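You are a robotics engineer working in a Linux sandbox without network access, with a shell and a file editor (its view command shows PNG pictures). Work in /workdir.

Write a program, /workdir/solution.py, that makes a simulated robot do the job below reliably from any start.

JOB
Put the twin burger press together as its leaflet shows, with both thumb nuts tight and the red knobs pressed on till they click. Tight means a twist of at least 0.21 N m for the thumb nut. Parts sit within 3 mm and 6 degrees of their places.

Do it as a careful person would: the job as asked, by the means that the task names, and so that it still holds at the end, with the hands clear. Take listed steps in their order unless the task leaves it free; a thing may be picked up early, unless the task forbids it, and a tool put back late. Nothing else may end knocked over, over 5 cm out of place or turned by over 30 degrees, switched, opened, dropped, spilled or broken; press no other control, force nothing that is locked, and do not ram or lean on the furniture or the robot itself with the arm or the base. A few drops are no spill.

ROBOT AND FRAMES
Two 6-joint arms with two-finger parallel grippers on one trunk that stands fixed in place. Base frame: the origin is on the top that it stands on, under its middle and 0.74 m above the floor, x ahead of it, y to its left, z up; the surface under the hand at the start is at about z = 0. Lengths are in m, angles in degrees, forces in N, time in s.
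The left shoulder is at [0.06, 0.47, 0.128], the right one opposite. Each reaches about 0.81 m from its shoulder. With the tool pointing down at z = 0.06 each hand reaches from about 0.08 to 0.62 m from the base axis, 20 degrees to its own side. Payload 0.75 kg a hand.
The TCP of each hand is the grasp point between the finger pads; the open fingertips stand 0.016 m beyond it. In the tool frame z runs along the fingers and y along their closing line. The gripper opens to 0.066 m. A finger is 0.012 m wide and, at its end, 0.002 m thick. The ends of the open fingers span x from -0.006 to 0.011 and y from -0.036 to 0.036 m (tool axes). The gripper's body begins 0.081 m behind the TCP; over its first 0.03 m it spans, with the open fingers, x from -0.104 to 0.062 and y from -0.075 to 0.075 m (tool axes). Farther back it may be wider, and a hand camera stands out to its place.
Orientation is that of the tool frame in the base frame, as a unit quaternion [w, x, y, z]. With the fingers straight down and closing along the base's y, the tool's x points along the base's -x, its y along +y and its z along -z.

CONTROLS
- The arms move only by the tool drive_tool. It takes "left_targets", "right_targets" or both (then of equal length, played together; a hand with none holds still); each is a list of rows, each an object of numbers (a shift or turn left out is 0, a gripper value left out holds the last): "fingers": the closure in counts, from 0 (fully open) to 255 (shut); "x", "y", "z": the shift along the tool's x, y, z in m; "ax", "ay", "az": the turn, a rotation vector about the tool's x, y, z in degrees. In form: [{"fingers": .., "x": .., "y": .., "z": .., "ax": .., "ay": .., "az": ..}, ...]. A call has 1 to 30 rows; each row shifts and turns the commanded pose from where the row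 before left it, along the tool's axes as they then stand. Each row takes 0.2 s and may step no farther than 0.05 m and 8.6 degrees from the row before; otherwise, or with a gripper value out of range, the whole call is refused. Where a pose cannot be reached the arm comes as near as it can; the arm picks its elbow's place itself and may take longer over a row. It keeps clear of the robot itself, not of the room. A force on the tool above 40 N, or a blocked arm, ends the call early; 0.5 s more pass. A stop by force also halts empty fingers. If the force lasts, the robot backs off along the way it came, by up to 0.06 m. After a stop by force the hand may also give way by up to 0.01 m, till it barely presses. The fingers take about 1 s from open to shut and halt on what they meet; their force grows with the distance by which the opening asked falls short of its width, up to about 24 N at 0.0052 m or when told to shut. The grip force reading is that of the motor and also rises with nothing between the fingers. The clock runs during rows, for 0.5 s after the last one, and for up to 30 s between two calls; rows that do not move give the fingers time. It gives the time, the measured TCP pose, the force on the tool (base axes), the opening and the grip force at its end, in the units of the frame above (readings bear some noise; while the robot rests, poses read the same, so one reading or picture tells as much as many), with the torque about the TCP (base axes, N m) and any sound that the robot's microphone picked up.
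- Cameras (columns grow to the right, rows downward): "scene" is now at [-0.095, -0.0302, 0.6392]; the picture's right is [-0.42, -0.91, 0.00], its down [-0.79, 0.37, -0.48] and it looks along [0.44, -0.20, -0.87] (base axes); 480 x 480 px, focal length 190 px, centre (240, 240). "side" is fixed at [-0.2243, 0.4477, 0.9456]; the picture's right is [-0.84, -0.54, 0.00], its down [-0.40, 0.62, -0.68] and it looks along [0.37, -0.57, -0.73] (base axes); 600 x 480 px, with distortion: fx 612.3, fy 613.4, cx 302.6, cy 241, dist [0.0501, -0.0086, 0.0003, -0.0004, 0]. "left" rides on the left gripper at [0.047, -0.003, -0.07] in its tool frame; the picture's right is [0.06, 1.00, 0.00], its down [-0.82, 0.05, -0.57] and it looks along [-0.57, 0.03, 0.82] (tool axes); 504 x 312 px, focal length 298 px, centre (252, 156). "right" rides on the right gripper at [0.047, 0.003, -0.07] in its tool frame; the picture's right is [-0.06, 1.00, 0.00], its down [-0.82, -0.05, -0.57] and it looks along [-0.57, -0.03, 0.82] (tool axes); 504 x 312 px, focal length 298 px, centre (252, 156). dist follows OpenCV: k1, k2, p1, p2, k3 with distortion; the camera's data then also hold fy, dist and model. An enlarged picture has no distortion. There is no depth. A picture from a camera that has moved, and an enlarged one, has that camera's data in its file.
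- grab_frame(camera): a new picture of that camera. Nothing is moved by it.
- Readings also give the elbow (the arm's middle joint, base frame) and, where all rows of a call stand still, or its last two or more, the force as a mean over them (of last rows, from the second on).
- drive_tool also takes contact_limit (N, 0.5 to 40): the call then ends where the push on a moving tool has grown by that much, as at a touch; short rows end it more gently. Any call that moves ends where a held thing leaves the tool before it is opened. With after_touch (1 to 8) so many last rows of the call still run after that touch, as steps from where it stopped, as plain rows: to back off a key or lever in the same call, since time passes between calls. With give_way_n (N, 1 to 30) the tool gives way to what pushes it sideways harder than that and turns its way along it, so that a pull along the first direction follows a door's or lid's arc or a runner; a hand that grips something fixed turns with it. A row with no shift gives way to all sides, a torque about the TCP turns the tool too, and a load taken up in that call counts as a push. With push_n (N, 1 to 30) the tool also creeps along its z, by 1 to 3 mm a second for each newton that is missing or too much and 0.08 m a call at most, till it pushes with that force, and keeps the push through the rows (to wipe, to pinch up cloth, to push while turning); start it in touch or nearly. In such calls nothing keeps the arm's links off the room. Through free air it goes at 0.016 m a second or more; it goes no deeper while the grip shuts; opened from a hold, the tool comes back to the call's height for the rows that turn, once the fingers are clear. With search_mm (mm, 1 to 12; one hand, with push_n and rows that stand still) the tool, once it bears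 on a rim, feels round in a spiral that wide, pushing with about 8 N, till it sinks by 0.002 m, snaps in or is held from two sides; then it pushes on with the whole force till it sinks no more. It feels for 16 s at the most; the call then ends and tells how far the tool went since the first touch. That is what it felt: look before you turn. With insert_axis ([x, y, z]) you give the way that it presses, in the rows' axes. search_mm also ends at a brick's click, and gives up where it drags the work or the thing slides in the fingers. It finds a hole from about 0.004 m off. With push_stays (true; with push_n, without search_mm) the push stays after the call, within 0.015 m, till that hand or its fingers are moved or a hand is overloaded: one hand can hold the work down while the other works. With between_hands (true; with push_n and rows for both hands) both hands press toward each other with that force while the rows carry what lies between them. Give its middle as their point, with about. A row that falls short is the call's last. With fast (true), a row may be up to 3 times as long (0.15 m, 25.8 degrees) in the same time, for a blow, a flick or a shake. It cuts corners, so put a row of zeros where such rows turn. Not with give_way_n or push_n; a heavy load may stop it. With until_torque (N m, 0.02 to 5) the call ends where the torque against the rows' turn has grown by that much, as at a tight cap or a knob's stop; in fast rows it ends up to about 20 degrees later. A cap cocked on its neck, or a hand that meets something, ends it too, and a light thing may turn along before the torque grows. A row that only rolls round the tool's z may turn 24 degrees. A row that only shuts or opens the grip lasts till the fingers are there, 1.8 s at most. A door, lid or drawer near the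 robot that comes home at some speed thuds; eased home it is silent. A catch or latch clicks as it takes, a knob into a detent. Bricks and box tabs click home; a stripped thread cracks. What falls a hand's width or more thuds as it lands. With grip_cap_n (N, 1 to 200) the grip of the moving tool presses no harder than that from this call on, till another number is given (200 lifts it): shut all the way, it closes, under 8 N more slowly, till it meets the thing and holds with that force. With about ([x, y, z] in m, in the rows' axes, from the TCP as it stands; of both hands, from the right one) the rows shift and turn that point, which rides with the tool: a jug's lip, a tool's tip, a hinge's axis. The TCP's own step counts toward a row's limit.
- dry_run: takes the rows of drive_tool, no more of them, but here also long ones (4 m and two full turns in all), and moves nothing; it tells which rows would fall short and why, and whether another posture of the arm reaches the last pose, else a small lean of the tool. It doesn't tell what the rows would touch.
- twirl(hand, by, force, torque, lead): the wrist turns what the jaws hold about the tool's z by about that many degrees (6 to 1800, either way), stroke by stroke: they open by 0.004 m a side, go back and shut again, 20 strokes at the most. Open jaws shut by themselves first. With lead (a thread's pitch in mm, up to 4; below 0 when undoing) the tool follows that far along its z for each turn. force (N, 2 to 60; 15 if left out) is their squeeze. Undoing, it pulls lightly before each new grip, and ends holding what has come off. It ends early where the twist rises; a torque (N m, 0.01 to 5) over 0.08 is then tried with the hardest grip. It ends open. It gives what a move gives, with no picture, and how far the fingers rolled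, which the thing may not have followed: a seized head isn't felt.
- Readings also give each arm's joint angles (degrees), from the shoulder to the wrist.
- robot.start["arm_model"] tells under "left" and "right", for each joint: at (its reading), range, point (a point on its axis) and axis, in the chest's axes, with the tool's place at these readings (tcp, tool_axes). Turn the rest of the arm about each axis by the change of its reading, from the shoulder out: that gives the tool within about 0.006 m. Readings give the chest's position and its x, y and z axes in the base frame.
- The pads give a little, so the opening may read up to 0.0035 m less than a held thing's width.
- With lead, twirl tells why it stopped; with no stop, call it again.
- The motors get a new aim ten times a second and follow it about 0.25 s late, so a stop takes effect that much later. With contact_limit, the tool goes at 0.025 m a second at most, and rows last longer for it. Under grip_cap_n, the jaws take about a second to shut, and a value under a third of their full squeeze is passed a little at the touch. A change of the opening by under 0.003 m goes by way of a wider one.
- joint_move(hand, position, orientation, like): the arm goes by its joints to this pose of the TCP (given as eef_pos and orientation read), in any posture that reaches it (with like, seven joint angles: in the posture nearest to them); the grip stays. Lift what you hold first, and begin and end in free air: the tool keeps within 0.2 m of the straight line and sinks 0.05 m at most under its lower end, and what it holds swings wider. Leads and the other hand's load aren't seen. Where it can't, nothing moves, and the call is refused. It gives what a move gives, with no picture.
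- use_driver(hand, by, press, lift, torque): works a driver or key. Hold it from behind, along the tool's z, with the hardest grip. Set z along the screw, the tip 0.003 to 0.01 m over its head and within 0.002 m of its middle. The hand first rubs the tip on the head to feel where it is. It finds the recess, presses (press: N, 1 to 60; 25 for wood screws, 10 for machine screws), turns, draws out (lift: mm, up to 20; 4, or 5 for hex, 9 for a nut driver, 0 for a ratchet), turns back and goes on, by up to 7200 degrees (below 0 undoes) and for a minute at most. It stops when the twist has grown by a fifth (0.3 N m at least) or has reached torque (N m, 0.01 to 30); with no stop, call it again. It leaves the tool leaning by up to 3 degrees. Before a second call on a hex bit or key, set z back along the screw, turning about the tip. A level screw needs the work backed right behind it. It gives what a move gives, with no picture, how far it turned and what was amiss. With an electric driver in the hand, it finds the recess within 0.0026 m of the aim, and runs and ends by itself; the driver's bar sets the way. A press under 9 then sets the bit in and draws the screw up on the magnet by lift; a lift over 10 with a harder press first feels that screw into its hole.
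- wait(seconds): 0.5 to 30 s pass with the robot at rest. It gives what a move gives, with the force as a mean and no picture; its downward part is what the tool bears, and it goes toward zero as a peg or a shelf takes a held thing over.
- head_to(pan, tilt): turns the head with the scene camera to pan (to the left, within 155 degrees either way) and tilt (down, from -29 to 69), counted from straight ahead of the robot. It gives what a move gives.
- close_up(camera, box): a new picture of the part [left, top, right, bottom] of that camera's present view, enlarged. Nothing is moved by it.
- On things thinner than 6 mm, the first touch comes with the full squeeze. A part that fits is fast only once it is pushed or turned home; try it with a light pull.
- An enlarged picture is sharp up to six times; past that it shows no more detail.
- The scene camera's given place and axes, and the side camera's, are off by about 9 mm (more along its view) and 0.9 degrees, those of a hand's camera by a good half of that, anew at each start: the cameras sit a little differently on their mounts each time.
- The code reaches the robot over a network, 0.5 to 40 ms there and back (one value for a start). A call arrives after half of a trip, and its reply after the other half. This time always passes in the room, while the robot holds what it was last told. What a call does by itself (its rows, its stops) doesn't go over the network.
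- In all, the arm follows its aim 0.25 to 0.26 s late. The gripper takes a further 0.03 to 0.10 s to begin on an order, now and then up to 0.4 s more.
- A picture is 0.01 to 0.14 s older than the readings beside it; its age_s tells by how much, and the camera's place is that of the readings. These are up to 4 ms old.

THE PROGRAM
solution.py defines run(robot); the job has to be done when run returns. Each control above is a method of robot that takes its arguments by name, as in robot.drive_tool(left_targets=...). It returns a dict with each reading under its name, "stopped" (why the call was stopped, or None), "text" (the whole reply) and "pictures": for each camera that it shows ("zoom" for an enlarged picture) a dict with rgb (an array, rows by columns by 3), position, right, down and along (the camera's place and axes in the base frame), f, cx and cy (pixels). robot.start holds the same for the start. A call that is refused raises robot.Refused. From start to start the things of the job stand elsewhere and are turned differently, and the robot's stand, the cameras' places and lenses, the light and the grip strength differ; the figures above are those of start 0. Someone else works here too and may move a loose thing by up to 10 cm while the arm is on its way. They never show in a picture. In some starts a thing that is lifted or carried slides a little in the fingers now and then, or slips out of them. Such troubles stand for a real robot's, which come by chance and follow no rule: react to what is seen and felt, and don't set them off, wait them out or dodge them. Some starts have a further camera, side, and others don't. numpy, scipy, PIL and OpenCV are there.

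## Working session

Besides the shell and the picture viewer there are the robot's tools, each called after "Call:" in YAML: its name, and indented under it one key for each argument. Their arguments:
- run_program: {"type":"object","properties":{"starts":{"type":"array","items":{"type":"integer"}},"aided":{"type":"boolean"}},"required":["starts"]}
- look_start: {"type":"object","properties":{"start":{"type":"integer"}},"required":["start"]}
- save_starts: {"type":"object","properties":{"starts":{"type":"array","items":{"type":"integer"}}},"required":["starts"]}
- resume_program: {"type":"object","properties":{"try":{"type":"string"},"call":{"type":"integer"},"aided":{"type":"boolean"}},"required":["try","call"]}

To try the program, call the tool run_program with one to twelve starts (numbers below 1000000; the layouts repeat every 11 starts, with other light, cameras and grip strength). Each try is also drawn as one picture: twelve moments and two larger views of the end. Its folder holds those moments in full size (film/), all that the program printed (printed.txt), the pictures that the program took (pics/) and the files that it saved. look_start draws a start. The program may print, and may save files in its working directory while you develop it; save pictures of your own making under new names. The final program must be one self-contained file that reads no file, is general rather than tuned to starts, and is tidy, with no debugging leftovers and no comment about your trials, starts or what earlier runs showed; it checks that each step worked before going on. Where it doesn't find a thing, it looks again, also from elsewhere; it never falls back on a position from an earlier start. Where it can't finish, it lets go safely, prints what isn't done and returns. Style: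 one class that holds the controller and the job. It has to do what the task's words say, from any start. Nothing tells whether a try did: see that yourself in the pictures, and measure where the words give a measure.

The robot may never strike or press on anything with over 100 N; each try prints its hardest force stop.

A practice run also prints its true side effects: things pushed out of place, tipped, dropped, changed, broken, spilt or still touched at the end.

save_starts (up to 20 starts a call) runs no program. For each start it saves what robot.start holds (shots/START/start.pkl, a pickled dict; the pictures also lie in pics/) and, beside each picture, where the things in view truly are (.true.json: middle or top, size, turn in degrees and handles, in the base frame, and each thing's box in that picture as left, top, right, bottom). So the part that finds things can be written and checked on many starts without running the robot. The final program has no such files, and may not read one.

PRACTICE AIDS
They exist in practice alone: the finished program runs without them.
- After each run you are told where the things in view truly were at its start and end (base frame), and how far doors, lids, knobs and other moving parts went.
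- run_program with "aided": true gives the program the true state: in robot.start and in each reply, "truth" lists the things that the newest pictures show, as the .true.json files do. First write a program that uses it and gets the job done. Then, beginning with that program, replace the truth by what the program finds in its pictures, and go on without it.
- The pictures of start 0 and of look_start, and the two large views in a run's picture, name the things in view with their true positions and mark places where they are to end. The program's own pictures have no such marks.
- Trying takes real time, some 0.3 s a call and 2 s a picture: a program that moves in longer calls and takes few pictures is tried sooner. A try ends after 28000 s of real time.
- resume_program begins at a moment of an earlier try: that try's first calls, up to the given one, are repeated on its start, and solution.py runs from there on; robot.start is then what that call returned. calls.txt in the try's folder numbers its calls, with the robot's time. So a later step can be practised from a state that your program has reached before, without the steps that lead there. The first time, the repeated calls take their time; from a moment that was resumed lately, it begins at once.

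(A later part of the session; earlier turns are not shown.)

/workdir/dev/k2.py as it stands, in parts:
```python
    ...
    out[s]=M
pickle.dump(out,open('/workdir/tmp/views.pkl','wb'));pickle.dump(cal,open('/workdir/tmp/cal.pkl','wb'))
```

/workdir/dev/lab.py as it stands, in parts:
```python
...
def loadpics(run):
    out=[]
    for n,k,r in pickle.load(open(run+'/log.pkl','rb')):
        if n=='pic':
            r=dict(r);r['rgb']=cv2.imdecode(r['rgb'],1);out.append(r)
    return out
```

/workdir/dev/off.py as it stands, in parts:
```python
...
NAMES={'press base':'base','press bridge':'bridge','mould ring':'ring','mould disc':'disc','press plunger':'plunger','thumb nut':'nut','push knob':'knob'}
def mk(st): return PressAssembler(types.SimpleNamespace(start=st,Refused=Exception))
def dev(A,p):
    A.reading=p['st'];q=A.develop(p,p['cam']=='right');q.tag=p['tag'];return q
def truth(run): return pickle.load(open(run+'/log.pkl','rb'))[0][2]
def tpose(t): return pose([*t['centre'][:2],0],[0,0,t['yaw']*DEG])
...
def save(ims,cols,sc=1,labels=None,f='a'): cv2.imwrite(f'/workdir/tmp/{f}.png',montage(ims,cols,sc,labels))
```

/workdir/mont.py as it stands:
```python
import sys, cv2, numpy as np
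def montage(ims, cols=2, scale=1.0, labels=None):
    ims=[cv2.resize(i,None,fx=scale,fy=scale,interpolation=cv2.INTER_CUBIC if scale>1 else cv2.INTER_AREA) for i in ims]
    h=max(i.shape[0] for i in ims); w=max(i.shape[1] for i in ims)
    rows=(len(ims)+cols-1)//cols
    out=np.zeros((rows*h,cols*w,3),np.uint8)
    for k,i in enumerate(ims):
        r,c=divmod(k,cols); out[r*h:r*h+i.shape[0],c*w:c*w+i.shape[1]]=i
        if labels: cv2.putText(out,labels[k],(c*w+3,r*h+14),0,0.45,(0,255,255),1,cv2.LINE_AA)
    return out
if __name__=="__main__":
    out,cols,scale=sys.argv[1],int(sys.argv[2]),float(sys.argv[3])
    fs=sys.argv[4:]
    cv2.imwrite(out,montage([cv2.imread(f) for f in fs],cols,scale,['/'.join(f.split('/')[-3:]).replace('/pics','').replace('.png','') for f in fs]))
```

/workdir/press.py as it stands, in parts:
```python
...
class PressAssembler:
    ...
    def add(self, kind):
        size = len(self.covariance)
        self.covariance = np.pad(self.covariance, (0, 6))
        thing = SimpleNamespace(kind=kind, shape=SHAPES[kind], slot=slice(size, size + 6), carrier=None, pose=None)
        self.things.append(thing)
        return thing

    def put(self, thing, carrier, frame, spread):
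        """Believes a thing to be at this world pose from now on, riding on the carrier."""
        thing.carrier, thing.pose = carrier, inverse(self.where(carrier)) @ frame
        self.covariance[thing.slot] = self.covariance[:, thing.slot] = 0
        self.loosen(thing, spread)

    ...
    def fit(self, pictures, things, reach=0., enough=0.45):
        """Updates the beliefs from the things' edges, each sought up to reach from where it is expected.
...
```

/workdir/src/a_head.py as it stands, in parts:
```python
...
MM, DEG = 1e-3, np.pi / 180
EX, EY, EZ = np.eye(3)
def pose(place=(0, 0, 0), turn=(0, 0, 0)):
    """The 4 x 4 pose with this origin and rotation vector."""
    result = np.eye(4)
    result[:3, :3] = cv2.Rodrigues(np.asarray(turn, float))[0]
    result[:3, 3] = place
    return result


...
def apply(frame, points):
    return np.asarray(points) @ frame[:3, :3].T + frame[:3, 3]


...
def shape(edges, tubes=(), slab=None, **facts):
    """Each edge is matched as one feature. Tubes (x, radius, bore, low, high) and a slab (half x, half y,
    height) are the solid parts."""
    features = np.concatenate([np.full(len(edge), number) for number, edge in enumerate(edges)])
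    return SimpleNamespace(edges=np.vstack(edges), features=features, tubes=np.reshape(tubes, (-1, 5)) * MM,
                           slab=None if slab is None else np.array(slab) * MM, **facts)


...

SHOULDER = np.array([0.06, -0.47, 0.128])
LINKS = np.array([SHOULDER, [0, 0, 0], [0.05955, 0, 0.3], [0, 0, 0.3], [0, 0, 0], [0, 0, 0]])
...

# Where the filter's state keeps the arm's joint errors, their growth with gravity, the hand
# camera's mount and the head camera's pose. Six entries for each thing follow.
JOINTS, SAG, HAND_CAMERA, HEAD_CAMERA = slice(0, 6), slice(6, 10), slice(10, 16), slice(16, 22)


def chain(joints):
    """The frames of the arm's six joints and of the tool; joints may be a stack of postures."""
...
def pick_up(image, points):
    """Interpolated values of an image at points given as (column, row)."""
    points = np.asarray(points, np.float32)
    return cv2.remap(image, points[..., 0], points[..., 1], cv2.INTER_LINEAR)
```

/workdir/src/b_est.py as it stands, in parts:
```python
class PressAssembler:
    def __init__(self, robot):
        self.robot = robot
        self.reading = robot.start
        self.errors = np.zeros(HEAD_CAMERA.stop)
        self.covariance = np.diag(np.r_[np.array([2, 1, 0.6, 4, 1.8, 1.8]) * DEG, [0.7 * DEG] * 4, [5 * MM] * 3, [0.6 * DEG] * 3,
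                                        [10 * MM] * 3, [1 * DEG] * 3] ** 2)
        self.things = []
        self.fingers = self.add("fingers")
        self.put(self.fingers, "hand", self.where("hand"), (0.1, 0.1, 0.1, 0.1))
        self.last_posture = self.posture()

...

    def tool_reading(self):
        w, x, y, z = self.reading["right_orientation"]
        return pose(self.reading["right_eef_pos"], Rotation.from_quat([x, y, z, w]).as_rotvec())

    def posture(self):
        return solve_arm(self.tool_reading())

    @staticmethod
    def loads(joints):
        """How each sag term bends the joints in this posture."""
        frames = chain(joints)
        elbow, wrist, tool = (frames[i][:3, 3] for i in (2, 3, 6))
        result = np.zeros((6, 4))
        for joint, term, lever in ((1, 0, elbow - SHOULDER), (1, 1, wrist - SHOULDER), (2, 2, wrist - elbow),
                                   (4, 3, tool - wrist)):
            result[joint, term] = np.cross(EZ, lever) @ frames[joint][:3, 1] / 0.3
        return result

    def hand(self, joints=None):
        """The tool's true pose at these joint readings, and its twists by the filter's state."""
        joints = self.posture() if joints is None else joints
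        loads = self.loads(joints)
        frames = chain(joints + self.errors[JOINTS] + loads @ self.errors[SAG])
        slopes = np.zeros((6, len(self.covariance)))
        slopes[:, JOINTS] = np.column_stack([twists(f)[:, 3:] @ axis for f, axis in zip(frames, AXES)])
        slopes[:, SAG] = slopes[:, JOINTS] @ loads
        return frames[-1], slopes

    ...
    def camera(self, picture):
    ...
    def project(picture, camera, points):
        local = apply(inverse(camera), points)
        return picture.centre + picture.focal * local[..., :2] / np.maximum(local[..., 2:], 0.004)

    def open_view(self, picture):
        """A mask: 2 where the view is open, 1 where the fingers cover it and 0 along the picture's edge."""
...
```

```bash
cd /workdir && python3 - <<'E'
a=open('src/a_head.py').read()
a=a.replace('''# Where the filter's state keeps the arm's joint errors, their growth with gravity, the hand
# camera's mount and the head camera's pose. Six entries for each thing follow.
JOINTS, SAG, HAND_CAMERA, HEAD_CAMERA = slice(0, 6), slice(6, 10), slice(10, 16), slice(16, 22)
''','''# Where the filter's state keeps the errors of the arm's joints and of the two cameras' mounts.
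# Six entries for each thing follow.
JOINTS, HAND_CAMERA, HEAD_CAMERA = slice(0, 6), slice(6, 12), slice(12, 18)

# The map of the table: rows run along x and columns along y.
CELL = 1.5 * MM
MAP_X, MAP_Y = np.arange(-0.12, 0.70, CELL), np.arange(-0.76, 0.32, CELL)
GRID = np.dstack(np.meshgrid(MAP_X, MAP_Y, 0, indexing="ij"))
''')
open('src/a_head.py','w').write(a)
b=open('src/b_est.py').read()
i=b.index("    @staticmethod\n    def loads");j=b.index("    def hand(")
b=b[:i]+b[j:]
b=b.replace('''        loads = self.loads(joints)
        frames = chain(joints + self.errors[JOINTS] + loads @ self.errors[SAG])
''','''        frames = chain(joints + self.errors[JOINTS])
''').replace('''        slopes[:, SAG] = slopes[:, JOINTS] @ loads
''','').replace(" [0.7 * DEG] * 4,","")
open('src/b_est.py','w').write(b)
E
cat > src/c_find.py <<'E'
    # ---- finding things on the table ----

    def table_view(self, pictures):
        """Pictures from one viewpoint laid onto the map: the logarithm of their colours, and what they cover."""
        colours, covered = np.ones(GRID.shape, np.float32), np.zeros(GRID.shape[:2], bool)
        for picture in sorted(pictures, key=lambda picture: picture.focal):
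            pixels = self.project(picture, self.camera(picture)[0], GRID)
            inside = pick_up(self.open_view(picture), pixels) == 2
            colours[inside] = pick_up(cv2.GaussianBlur(picture.rgb, (0, 0), 0.6), pixels)[inside]
            covered |= inside
        return np.log(colours + 6), covered

E
cat > dev/d1.py <<'E'
from off import *
ims=[]
for s in (2,4,6,7,9,10):
    run=f'/workdir/runs/007_start{s}';P=lab.loadpics(run);T=truth(run);A=mk(P[0]['st'])
    V=[dev(A,p) for p in P if p['tag']=='survey'];c,cov=A.table_view(V)
    ims.append((np.exp(c)-6).clip(0,255).astype(np.uint8)[::-1,::-1,::-1])
save(ims,3,.85,list('24679X'))
E
cd dev; python3 d1.py
```

```text
(no output)
```

View /workdir/tmp/a.png

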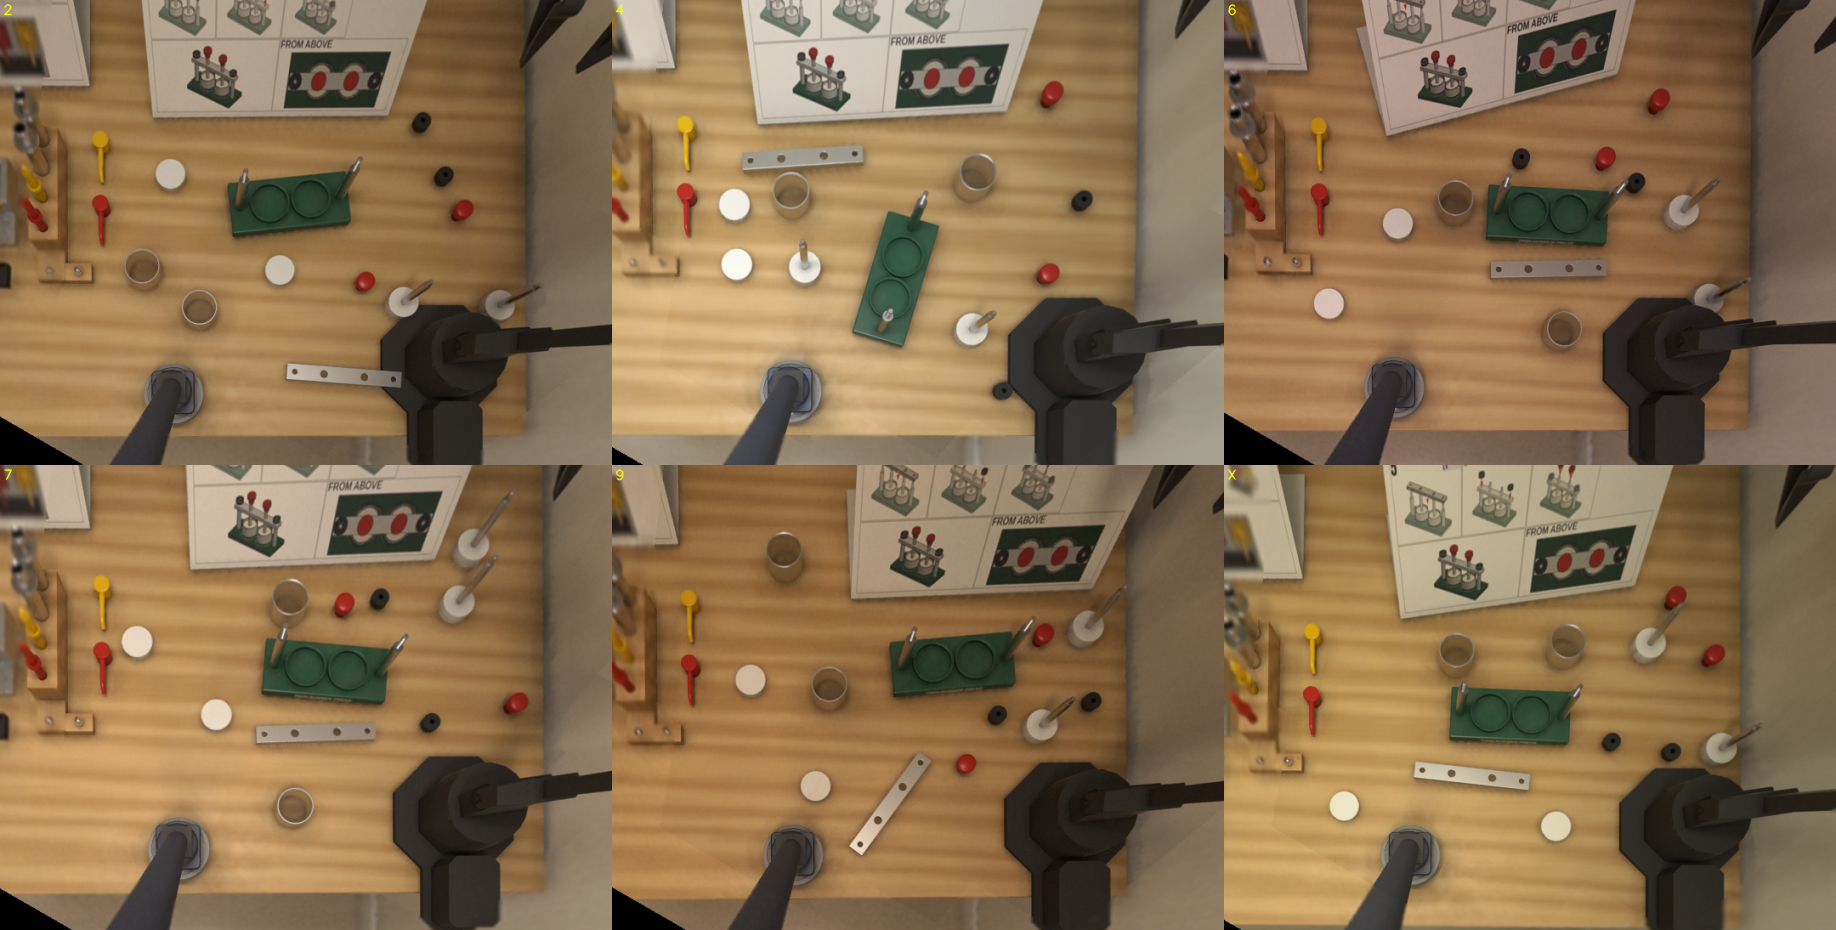

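```bash
cd /workdir/dev && cat > d2.py <<'E'
from off import *
S={};TB=[]
for s in range(1,12):
    run=f'/workdir/runs/007_start{s}';P=lab.loadpics(run);T=truth(run);A=mk(P[0]['st'])
    cal=pickle.load(open('/workdir/tmp/cal.pkl','rb'))[s][0];A.errors[:6]=cal[:6];A.errors[6:12]=cal[10:16]
    V=[dev(A,p) for p in P if p['tag']=='survey']
    th=[]
    for t in T:
        if t['name'] in NAMES:
            o=A.add(NAMES[t['name']]);A.put(o,None,tpose(t),(.5,.01,.01,.4));th.append(o)
    sh=A.fit(V[1:],th,.025,0)
    groups=[('head',V)]+[('hand',[dev(A,p)]) for p in P if p['cam']=='right' and p['f']<300]
    for g,V in groups:
        c,cov=A.table_view(V);f=np.dstack([c[...,0]-c[...,1],c[...,1]-c[...,2],c[...,1]])
        w=cov&(f[...,0]>.08)&(f[...,0]<.7)&(f[...,1]>.2)&(f[...,2]>3.8);tb=np.median(f[w],0);f=f-tb;TB.append(tb)
        eye=A.camera(V[0])[0][:3,3]
        def at(o,pts,name):
            X=apply(o.pose,np.array(pts)*MM);X=eye+(X-eye)*(eye[2]/(eye[2]-X[:,2:]))
            if np.linalg.norm(X[0,:2]-eye[:2])>eye[2]*1.1: return
            u=np.c_[(X[:,1]-MAP_Y[0])/CELL,(X[:,0]-MAP_X[0])/CELL][None]
            if pick_up(cov.astype(np.float32),u).min()>.99: S.setdefault((name,g),[]).append(np.median(pick_up(f,u)[0],0))
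        a=np.arange(16)*np.pi/8;ci=lambda r,z:np.c_[r*np.cos(a),r*np.sin(a),z+0*a]
        for o in th:
            if s==3 and o.kind=='plunger': continue
            k=o.kind
            at(o,dict(base=ci(40,17),ring=ci(28.5,32),disc=ci(18,10),plunger=ci(18,16),bridge=ci(8,10),nut=ci(9,15),knob=ci(8,25))[k],k)
            if k=='ring': at(o,ci(20,32),'ringin')
            if k=='disc': at(o,ci(36,0),'wood')
print(np.percentile(TB,[0,50,100],0).T)
for k in sorted(S): print(k,len(S[k]),*np.percentile(S[k],[0,5,50,95,100],0).T)
E
python3 d2.py
```

```text
[[0.17 0.24 0.31]
 [0.34 0.43 0.5 ]
 [4.62 4.97 5.35]]
('base', 'hand') 79 [-0.62 -0.6  -0.43 -0.29 -0.23] [-0.29 -0.26 -0.19 -0.13 -0.12] [-0.62 -0.59 -0.43 -0.13 -0.01]
('base', 'head') 11 [-0.63 -0.63 -0.61 -0.58 -0.58] [-0.16 -0.16 -0.14 -0.12 -0.11] [-0.52 -0.51 -0.45 -0.43 -0.43]
('bridge', 'hand') 28 [-0.3  -0.28 -0.21 -0.07 -0.02] [-0.46 -0.44 -0.37 -0.11 -0.02] [-0.07  0.01  0.33  0.6   0.67]
('bridge', 'head') 11 [-0.19 -0.19 -0.18 -0.16 -0.16] [-0.36 -0.35 -0.33 -0.3  -0.29] [-0.02  0.03  0.22  0.47  0.5 ]
('disc', 'hand') 47 [-0.25 -0.24 -0.18 -0.13 -0.  ] [-0.41 -0.41 -0.33 -0.23  0.02] [0.07 0.21 0.34 0.48 0.6 ]
('disc', 'head') 22 [-0.21 -0.2  -0.19 -0.18 -0.18] [-0.35 -0.35 -0.33 -0.32 -0.32] [0.48 0.49 0.53 0.6  0.62]
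('knob', 'hand') 41 [0.02 0.07 0.87 0.96 1.01] [-0.33 -0.29 -0.18 -0.04  0.02] [-1.23 -1.14 -0.94 -0.1   0.09]
('knob', 'head') 19 [0.97 1.   1.02 1.05 1.06] [-0.19 -0.19 -0.17 -0.13 -0.12] [-1.26 -1.23 -1.12 -1.03 -1.03]
('nut', 'hand') 44 [-0.18 -0.17 -0.14  0.01  0.02] [-0.37 -0.36 -0.3  -0.04 -0.01] [-1.16 -1.14 -0.87 -0.32 -0.08]
('nut', 'head') 21 [-0.18 -0.18 -0.16 -0.13 -0.12] [-0.36 -0.36 -0.34 -0.3  -0.29] [-1.21 -1.2  -1.06 -0.94 -0.93]
('plunger', 'hand') 24 [-0.24 -0.19 -0.17 -0.09 -0.08] [-0.41 -0.34 -0.31 -0.21 -0.18] [-0.13 -0.02  0.24  0.38  0.39]
('plunger', 'head') 18 [-0.19 -0.19 -0.18 -0.17 -0.17] [-0.33 -0.33 -0.32 -0.3  -0.3 ] [-0.05  0.03  0.33  0.46  0.49]
('ring', 'hand') 36 [-0.1  -0.09 -0.01  0.02  0.03] [-0.23 -0.2  -0.03  0.03  0.04] [-0.52 -0.39 -0.14  0.03  0.12]
('ring', 'head') 22 [-0.17 -0.17 -0.13 -0.1  -0.1 ] [-0.34 -0.32 -0.26 -0.23 -0.22] [-0.13 -0.12  0.04  0.29  0.45]
('ringin', 'hand') 44 [-0.04 -0.02 -0.    0.03  0.05] [-0.12 -0.1  -0.04  0.03  0.08] [-0.76 -0.66 -0.5  -0.15  0.05]
('ringin', 'head') 22 [-0.03 -0.02  0.    0.03  0.04] [-0.11 -0.09 -0.01  0.03  0.06] [-0.47 -0.47 -0.34 -0.23 -0.23]
('wood', 'hand') 37 [-0.07 -0.03 -0.    0.02  0.03] [-0.08 -0.06 -0.02  0.02  0.03] [-0.14 -0.12 -0.03  0.1   0.12]
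('wood', 'head') 22 [-0.03 -0.01 -0.    0.02  0.03] [-0.04 -0.03 -0.    0.03  0.04] [-0.01  0.01  0.12  0.19  0.26]
```

```bash
cd /workdir && python3 - <<'E'
a=open('src/a_head.py').read()
a=a.replace('''SHOULDER = np.array(''','''# How each kind shows from above: its colour, the height of the face that has it, and that face's
# size as a radius or as half length and half width.
FACES = {"base": ("green", 17, (105, 45)), "bridge": ("pale", 10, (102, 14)), "plunger": ("pale", 13, 26),
         "disc": ("pale", 10, 26), "ring": ("pale", 32, 28.5), "nut": ("dark", 12, 15), "knob": ("red", 19, 16)}

# Doubts about a pose: sideways and upward in mm, tilt and turn in degrees.
LYING, SLID, NUDGED = (8, 0.05, 0.05, 4), (2, 2, 3, 3), (0.7, 0, 0, 0.4)

SHOULDER = np.array(''',1)
open('src/a_head.py','w').write(a)
E
cat > src/c_find.py <<'E'
    # ---- finding things on the table ----

    def table_view(self, pictures):
        """Pictures from one viewpoint laid onto the map, and how much each cell shows of each colour."""
        colours, covered = np.ones(GRID.shape, np.float32), np.zeros(GRID.shape[:2], bool)
        for picture in sorted(pictures, key=lambda picture: picture.focal):
            camera = self.camera(picture)[0]
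            pixels = self.project(picture, camera, GRID)
            inside = pick_up(self.open_view(picture), pixels) == 2
            colours[inside] = pick_up(cv2.GaussianBlur(picture.rgb, (0, 0), 0.8), pixels)[inside]
            covered |= inside
        r, g, b = np.log(colours + 6).transpose(2, 0, 1)
        tones = np.stack([r - g, g - b, g])
        wooden = covered & (abs(tones[0] - 0.3) < 0.2) & (tones[1] > 0.25) & (g > 4)
        warmth, yellow, light = tones - (np.median(tones[:, wooden], 1)[:, None, None] if wooden.any() else 0)
        hue, grey = warmth - 0.55 * yellow, -1.27 * warmth - 2.34 * yellow

        def ramp(values, low, high):
            return (np.clip((values - low) / (high - low), 0, 1) * covered).astype(np.float32)

        plain = ramp(abs(hue), 0.3, 0.15)
        return SimpleNamespace(
            eye=camera[:3, 3], covered=covered, light=light, red=ramp(hue, 0.3, 0.6), green=ramp(-hue, 0.08, 0.18),
            pale=plain * ramp(grey, 0.2, 0.65) * ramp(light, -0.6, -0.4), dark=plain * ramp(light, -0.45, -0.65),
            wood=plain * ramp(abs(grey), 0.65, 0.4) * ramp(light, -1.1, -0.8))

    @staticmethod
    def sightings(view, kind):
        """Poses at which the view shows a face of this kind with table around it, the likeliest first."""
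        colour, height, size = FACES[kind]
        growth = view.eye[2] / (view.eye[2] - height * MM)
        span = np.arange(-(half := int((np.max(size) + 20) * MM * growth / CELL)), half + 1) * CELL / growth / MM
        x, y = np.meshgrid(span, span, indexing="ij")
        best, yaws, table = np.zeros((3, *view.covered.shape), np.float32)
        for yaw in np.arange(0, np.pi, 4 * DEG) if np.ndim(size) else [0]:
            if np.ndim(size):
                along, across = x * np.cos(yaw) + y * np.sin(yaw), y * np.cos(yaw) - x * np.sin(yaw)
                gap = np.maximum(abs(along) - size[0], abs(across) - size[1])
            else:
                gap = abs(np.hypot(x, y) - size) - 3 if kind == "ring" else np.hypot(x, y) - size
            face, margin = ((cells / cells.sum()).astype(np.float32) for cells in (gap < -1.2, abs(gap - 7) < 4))
            score = cv2.filter2D(getattr(view, colour), -1, face - margin, borderType=cv2.BORDER_CONSTANT)
            better = score > best
            best[better], yaws[better] = score[better], yaw
            table[better] = cv2.filter2D(view.wood, -1, margin)[better]
        peaks = np.argwhere((best == cv2.dilate(best, np.ones((21, 21)))) & (table > 0.3)
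                            & (best > (0.25 if kind == "ring" else 0.42)))
        peaks = sorted(map(tuple, peaks), key=lambda peak: -best[peak])[:6]
        return [pose((view.eye + (GRID[peak] - view.eye) / growth) * [1, 1, 0], yaws[peak] * EZ) for peak in peaks]

E
cat > dev/d3.py <<'E'
from off import *
import time
S={};t0=time.time()
for s in range(1,13):
    run=f'/workdir/runs/007_start{s}';P=lab.loadpics(run);T=truth(run);A=mk(P[0]['st'])
    V=[dev(A,p) for p in P if p['tag']=='survey'];view=A.table_view(V)
    c0=A.covariance.copy()
    for k in FACES:
        o=A.add(k);got=0
        for rank,f in enumerate(A.sightings(view,k)):
            A.errors[:]=0;A.covariance[:]=0;A.covariance[:24,:24]=c0
            A.put(o,None,f,LYING);sh=A.fit(V[1:],[o],.008,0.01)
            d,t=min(((np.linalg.norm(np.array(t['centre'][:2])-f[:2,3]),NAMES[t['name']]) for t in T if t['name'] in NAMES))
            t=t if d<.035 else 'none'
            got+=t==k
            S.setdefault((k,t),[]).append(sh)
            if t=='none' and sh>.5: print(s,k,f[:2,3],sh)
        o.pose=None
        if got!=(1 if k in('base','bridge') else 2): print('miss',s,k,got)
for k in sorted(S): print(k,len(S[k]),np.sort(S[k])[[0,1%len(S[k]),len(S[k])//2,-2%len(S[k]),-1]])
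print(time.time()-t0)
E
cd dev; python3 d3.py
```

```text
1 ring [ 0.43 -0.05] 0.7927461139896373
miss 1 ring 1
1 knob [ 0.38 -0.48] 0.9492753623188406
1 knob [0.31 0.17] 0.5163934426229508
miss 1 knob 1
2 disc [0.44 0.27] 0.7
2 knob [0.32 0.13] 0.5882352941176471
miss 3 disc 4
3 knob [0.28 0.18] 0.6101694915254238
4 knob [0.34 0.18] 0.5233644859813084
5 ring [0.5  0.26] 0.5652173913043478
5 knob [0.34 0.12] 0.5514705882352942
6 knob [0.34 0.14] 0.6176470588235294
6 knob [0.32 0.26] 0.5102040816326531
7 knob [0.35 0.13] 0.5564516129032258
8 bridge [-0.1  -0.32] 0.6333333333333333
8 plunger [ 0.4  -0.19] 0.6166219839142091
8 disc [0.37 0.29] 0.5217391304347826
8 knob [0.3  0.11] 0.6194029850746269
9 knob [0.33 0.17] 0.603448275862069
10 knob [0.28 0.16] 0.5895522388059702
11 knob [0.28 0.19] 0.5596330275229358
12 knob [0.27 0.18] 0.5641025641025641
('base', 'base') 12 [0.74 0.76 0.78 0.83 0.85]
('bridge', 'bridge') 12 [0.99 1.   1.   1.   1.  ]
('bridge', 'none') 60 [0.   0.   0.36 0.5  0.63]
('disc', 'disc') 26 [0.71 0.73 0.91 1.   1.  ]
('disc', 'none') 22 [0.   0.   0.19 0.52 0.7 ]
('disc', 'plunger') 24 [0.51 0.54 0.59 0.93 0.94]
('knob', 'knob') 23 [0.85 0.91 0.95 0.97 0.97]
('knob', 'none') 25 [0.   0.   0.52 0.62 0.95]
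('nut', 'none') 38 [0.   0.   0.11 0.26 0.28]
('nut', 'nut') 24 [0.93 0.94 0.96 0.97 0.98]
('nut', 'ring') 2 [0.24 0.31 0.31 0.24 0.31]
('plunger', 'disc') 25 [0.42 0.43 0.5  0.63 0.65]
('plunger', 'none') 23 [0.   0.   0.14 0.46 0.62]
('plunger', 'plunger') 24 [0.54 0.72 0.86 0.89 0.9 ]
('ring', 'none') 13 [0.   0.   0.26 0.57 0.79]
('ring', 'plunger') 5 [0.52 0.52 0.53 0.53 0.55]
('ring', 'ring') 23 [0.72 0.76 0.9  0.98 0.99]
44.57115936279297
```

```bash
cd /workdir && python3 - <<'E'
c=open('src/c_find.py').read()
c=c.replace('''        peaks = np.argwhere((best == cv2.dilate(best, np.ones((21, 21)))) & (table > 0.3)
                            & (best > (0.25 if kind == "ring" else 0.42)))
        peaks = sorted(map(tuple, peaks), key=lambda peak: -best[peak])[:6]
''','''        peaks = (best == cv2.dilate(best, np.ones((21, 21)))) & (table > 0.3) & WORK_AREA
        peaks &= best > (0.25 if kind == "ring" else 0.42)
        if kind in ("disc", "plunger"):
            detail = abs(cv2.Laplacian(cv2.GaussianBlur(view.light, (0, 0), 1), -1))
            middle = np.hypot(x, y) < 17
            DBG.append(cv2.filter2D(detail, -1, middle / middle.sum()))
            #peaks &= (cv2.filter2D(detail, -1, middle / middle.sum()) > 0.004) == (kind == "plunger")
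        peaks = sorted(map(tuple, np.argwhere(peaks)), key=lambda peak: -best[peak])[:6]
        if kind in ("disc", "plunger"): DBG[:] = [DBG[-1][p] for p in peaks]
''')
open('src/c_find.py','w').write(c)
a=open('src/a_head.py').read()
a=a.replace('''indexing="ij"))
''','''indexing="ij"))
WORK_AREA = (abs(GRID[..., 0] - 0.28) < 0.36) & (GRID[..., 1] < 0.24)
DBG=[]
''',1)
open('src/a_head.py','w').write(a)
E
cat > dev/d4.py <<'E'
from off import *
from multiprocessing import Pool
cv2.setNumThreads(1)
def one(s):
    S=[]
    run=f'/workdir/runs/007_start{s}';P=lab.loadpics(run);T=truth(run);A=mk(P[0]['st'])
    cal,B=pickle.load(open('/workdir/tmp/cal.pkl','rb'))[s];A.errors[:6]=cal[:6];A.errors[6:12]=cal[10:16]
    c0=np.diag(np.r_[[.3*DEG]*6,[.2*MM]*3,[.1*DEG]*3,[10*MM]*3,[DEG]*3,[1e-5]*6]**2);e0=A.errors.copy()
    groups=[('head',[dev(A,p) for p in P if p['tag']=='survey'])]+[('hand',[dev(A,p)]) for p in P if p['cam']=='right' and p['f']<300][:12:2]
    os={k:A.add(k) for k in FACES}
    for g,V in groups:
        A.errors=e0.copy();view=A.table_view(V)
        for k in ('plunger','disc') if g=='head' else FACES:
            o=os[k];hit=set()
            for rank,f in enumerate(A.sightings(view,k)):
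                A.errors=e0.copy();A.covariance[:]=0;A.covariance[:24,:24]=c0
                A.put(o,None,f,LYING);sh=A.fit(V[-6:],[o],.01,0.01)
                d,t,i=min(((np.linalg.norm(np.array(t['centre'][:2])-f[:2,3]),NAMES[t['name']],i) for i,t in enumerate(T) if t['name'] in NAMES))
                t=t if d<(.045 if g=='head' else .02) else 'none';hit.add(i if t==k else -1)
                S.append(((g,k,t),sh,DBG[rank]*1e3 if k in('disc','plunger') else 0))
            o.pose=None;A.errors=e0.copy()
            if g=='hand':
              for i,t in enumerate(T):
                if NAMES.get(t['name'])==k and i not in hit:
                    a=np.arange(8)*np.pi/4;X=apply(tpose(t),np.c_[np.cos(a)*t['size'][0]/2,np.sin(a)*t['size'][1]/2,0*a+.01])
                    if (pick_up(A.open_view(V[0]),A.project(V[0],A.camera(V[0])[0],X)[None])==2).all(): S.append(((g,k,'MISS'),np.linalg.norm(X[0,:2]-view.eye[:2])/view.eye[2],0))
    return S
with Pool(2) as p: out=p.map(one,[1,2,4,5,6,7,8,9,10,11])
S={}
for o in out:
    for k,*v in o: S.setdefault(k,[]).append(v)
for k in sorted(S): print(k,len(S[k]),*np.sort(S[k],0)[[0,1%len(S[k]),len(S[k])//2,-2%len(S[k]),-1]].T[:2 if k[1] in('disc','plunger') else 1])
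E
cd dev; python3 d4.py
```

```text
('hand', 'base', 'base') 59 [0.29 0.29 0.77 0.94 0.94]
('hand', 'base', 'none') 34 [0.12 0.13 0.25 0.45 0.45]
('hand', 'bridge', 'MISS') 1 [1.31 1.31 1.31 1.31 1.31]
('hand', 'bridge', 'bridge') 21 [0.92 0.94 1.   1.   1.  ]
('hand', 'bridge', 'none') 106 [0.06 0.11 0.44 0.99 1.  ]
('hand', 'disc', 'MISS') 2 [0.71 1.12 1.12 0.71 1.12] [0. 0. 0. 0. 0.]
('hand', 'disc', 'bridge') 21 [0.11 0.15 0.22 0.36 0.51] [ 5.46  8.09 17.03 53.58 56.43]
('hand', 'disc', 'disc') 41 [0.64 0.65 0.91 0.97 0.99] [  0.66   0.76   1.79 147.23 148.51]
('hand', 'disc', 'none') 94 [0.   0.12 0.32 0.85 0.9 ] [  1.14   1.29  35.29 163.45 188.74]
('hand', 'disc', 'plunger') 19 [0.44 0.48 0.68 0.89 0.89] [ 12.66  12.91  26.55 135.61 143.14]
('hand', 'knob', 'knob') 19 [0.76 0.87 0.94 1.   1.  ]
('hand', 'knob', 'none') 13 [0.4  0.44 0.53 0.75 0.79]
('hand', 'nut', 'MISS') 2 [0.46 1.64 1.64 0.46 1.64]
('hand', 'nut', 'none') 66 [0.12 0.15 0.27 0.97 1.  ]
('hand', 'nut', 'nut') 31 [0.68 0.68 0.94 0.98 0.98]
('hand', 'nut', 'ring') 32 [0.18 0.26 0.31 0.43 0.43]
('hand', 'plunger', 'bridge') 21 [0.11 0.11 0.17 0.27 0.28] [ 8.26  8.53 17.17 48.55 56.43]
('hand', 'plunger', 'disc') 37 [0.37 0.38 0.51 0.75 0.91] [  0.75   0.78   1.87 144.45 147.23]
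('hand', 'plunger', 'none') 94 [0.11 0.13 0.24 0.66 0.94] [  0.69   0.84  32.88 144.37 190.98]
('hand', 'plunger', 'plunger') 18 [0.41 0.78 0.88 0.92 0.95] [ 12.28  12.69  26.55 140.38 145.78]
('hand', 'ring', 'bridge') 1 [0.21 0.21 0.21 0.21 0.21]
('hand', 'ring', 'none') 24 [0.06 0.1  0.27 0.58 0.84]
('hand', 'ring', 'ring') 54 [0.41 0.64 0.81 0.98 1.  ]
('head', 'disc', 'disc') 20 [0.68 0.72 0.9  1.   1.  ] [0.71 0.77 1.55 2.24 2.5 ]
('head', 'disc', 'none') 20 [0.15 0.18 0.22 0.29 0.33] [28.02 28.91 41.03 62.24 66.88]
('head', 'disc', 'plunger') 20 [0.5  0.54 0.63 0.9  0.94] [10.34 11.21 14.37 18.4  23.46]
('head', 'plunger', 'disc') 20 [0.43 0.43 0.5  0.61 0.62] [0.71 0.77 1.55 2.24 2.5 ]
('head', 'plunger', 'none') 20 [0.11 0.11 0.19 0.23 0.23] [26.92 28.02 39.14 62.7  65.85]
('head', 'plunger', 'plunger') 20 [0.54 0.73 0.86 0.88 0.89] [10.34 11.2  14.37 18.07 23.46]
```

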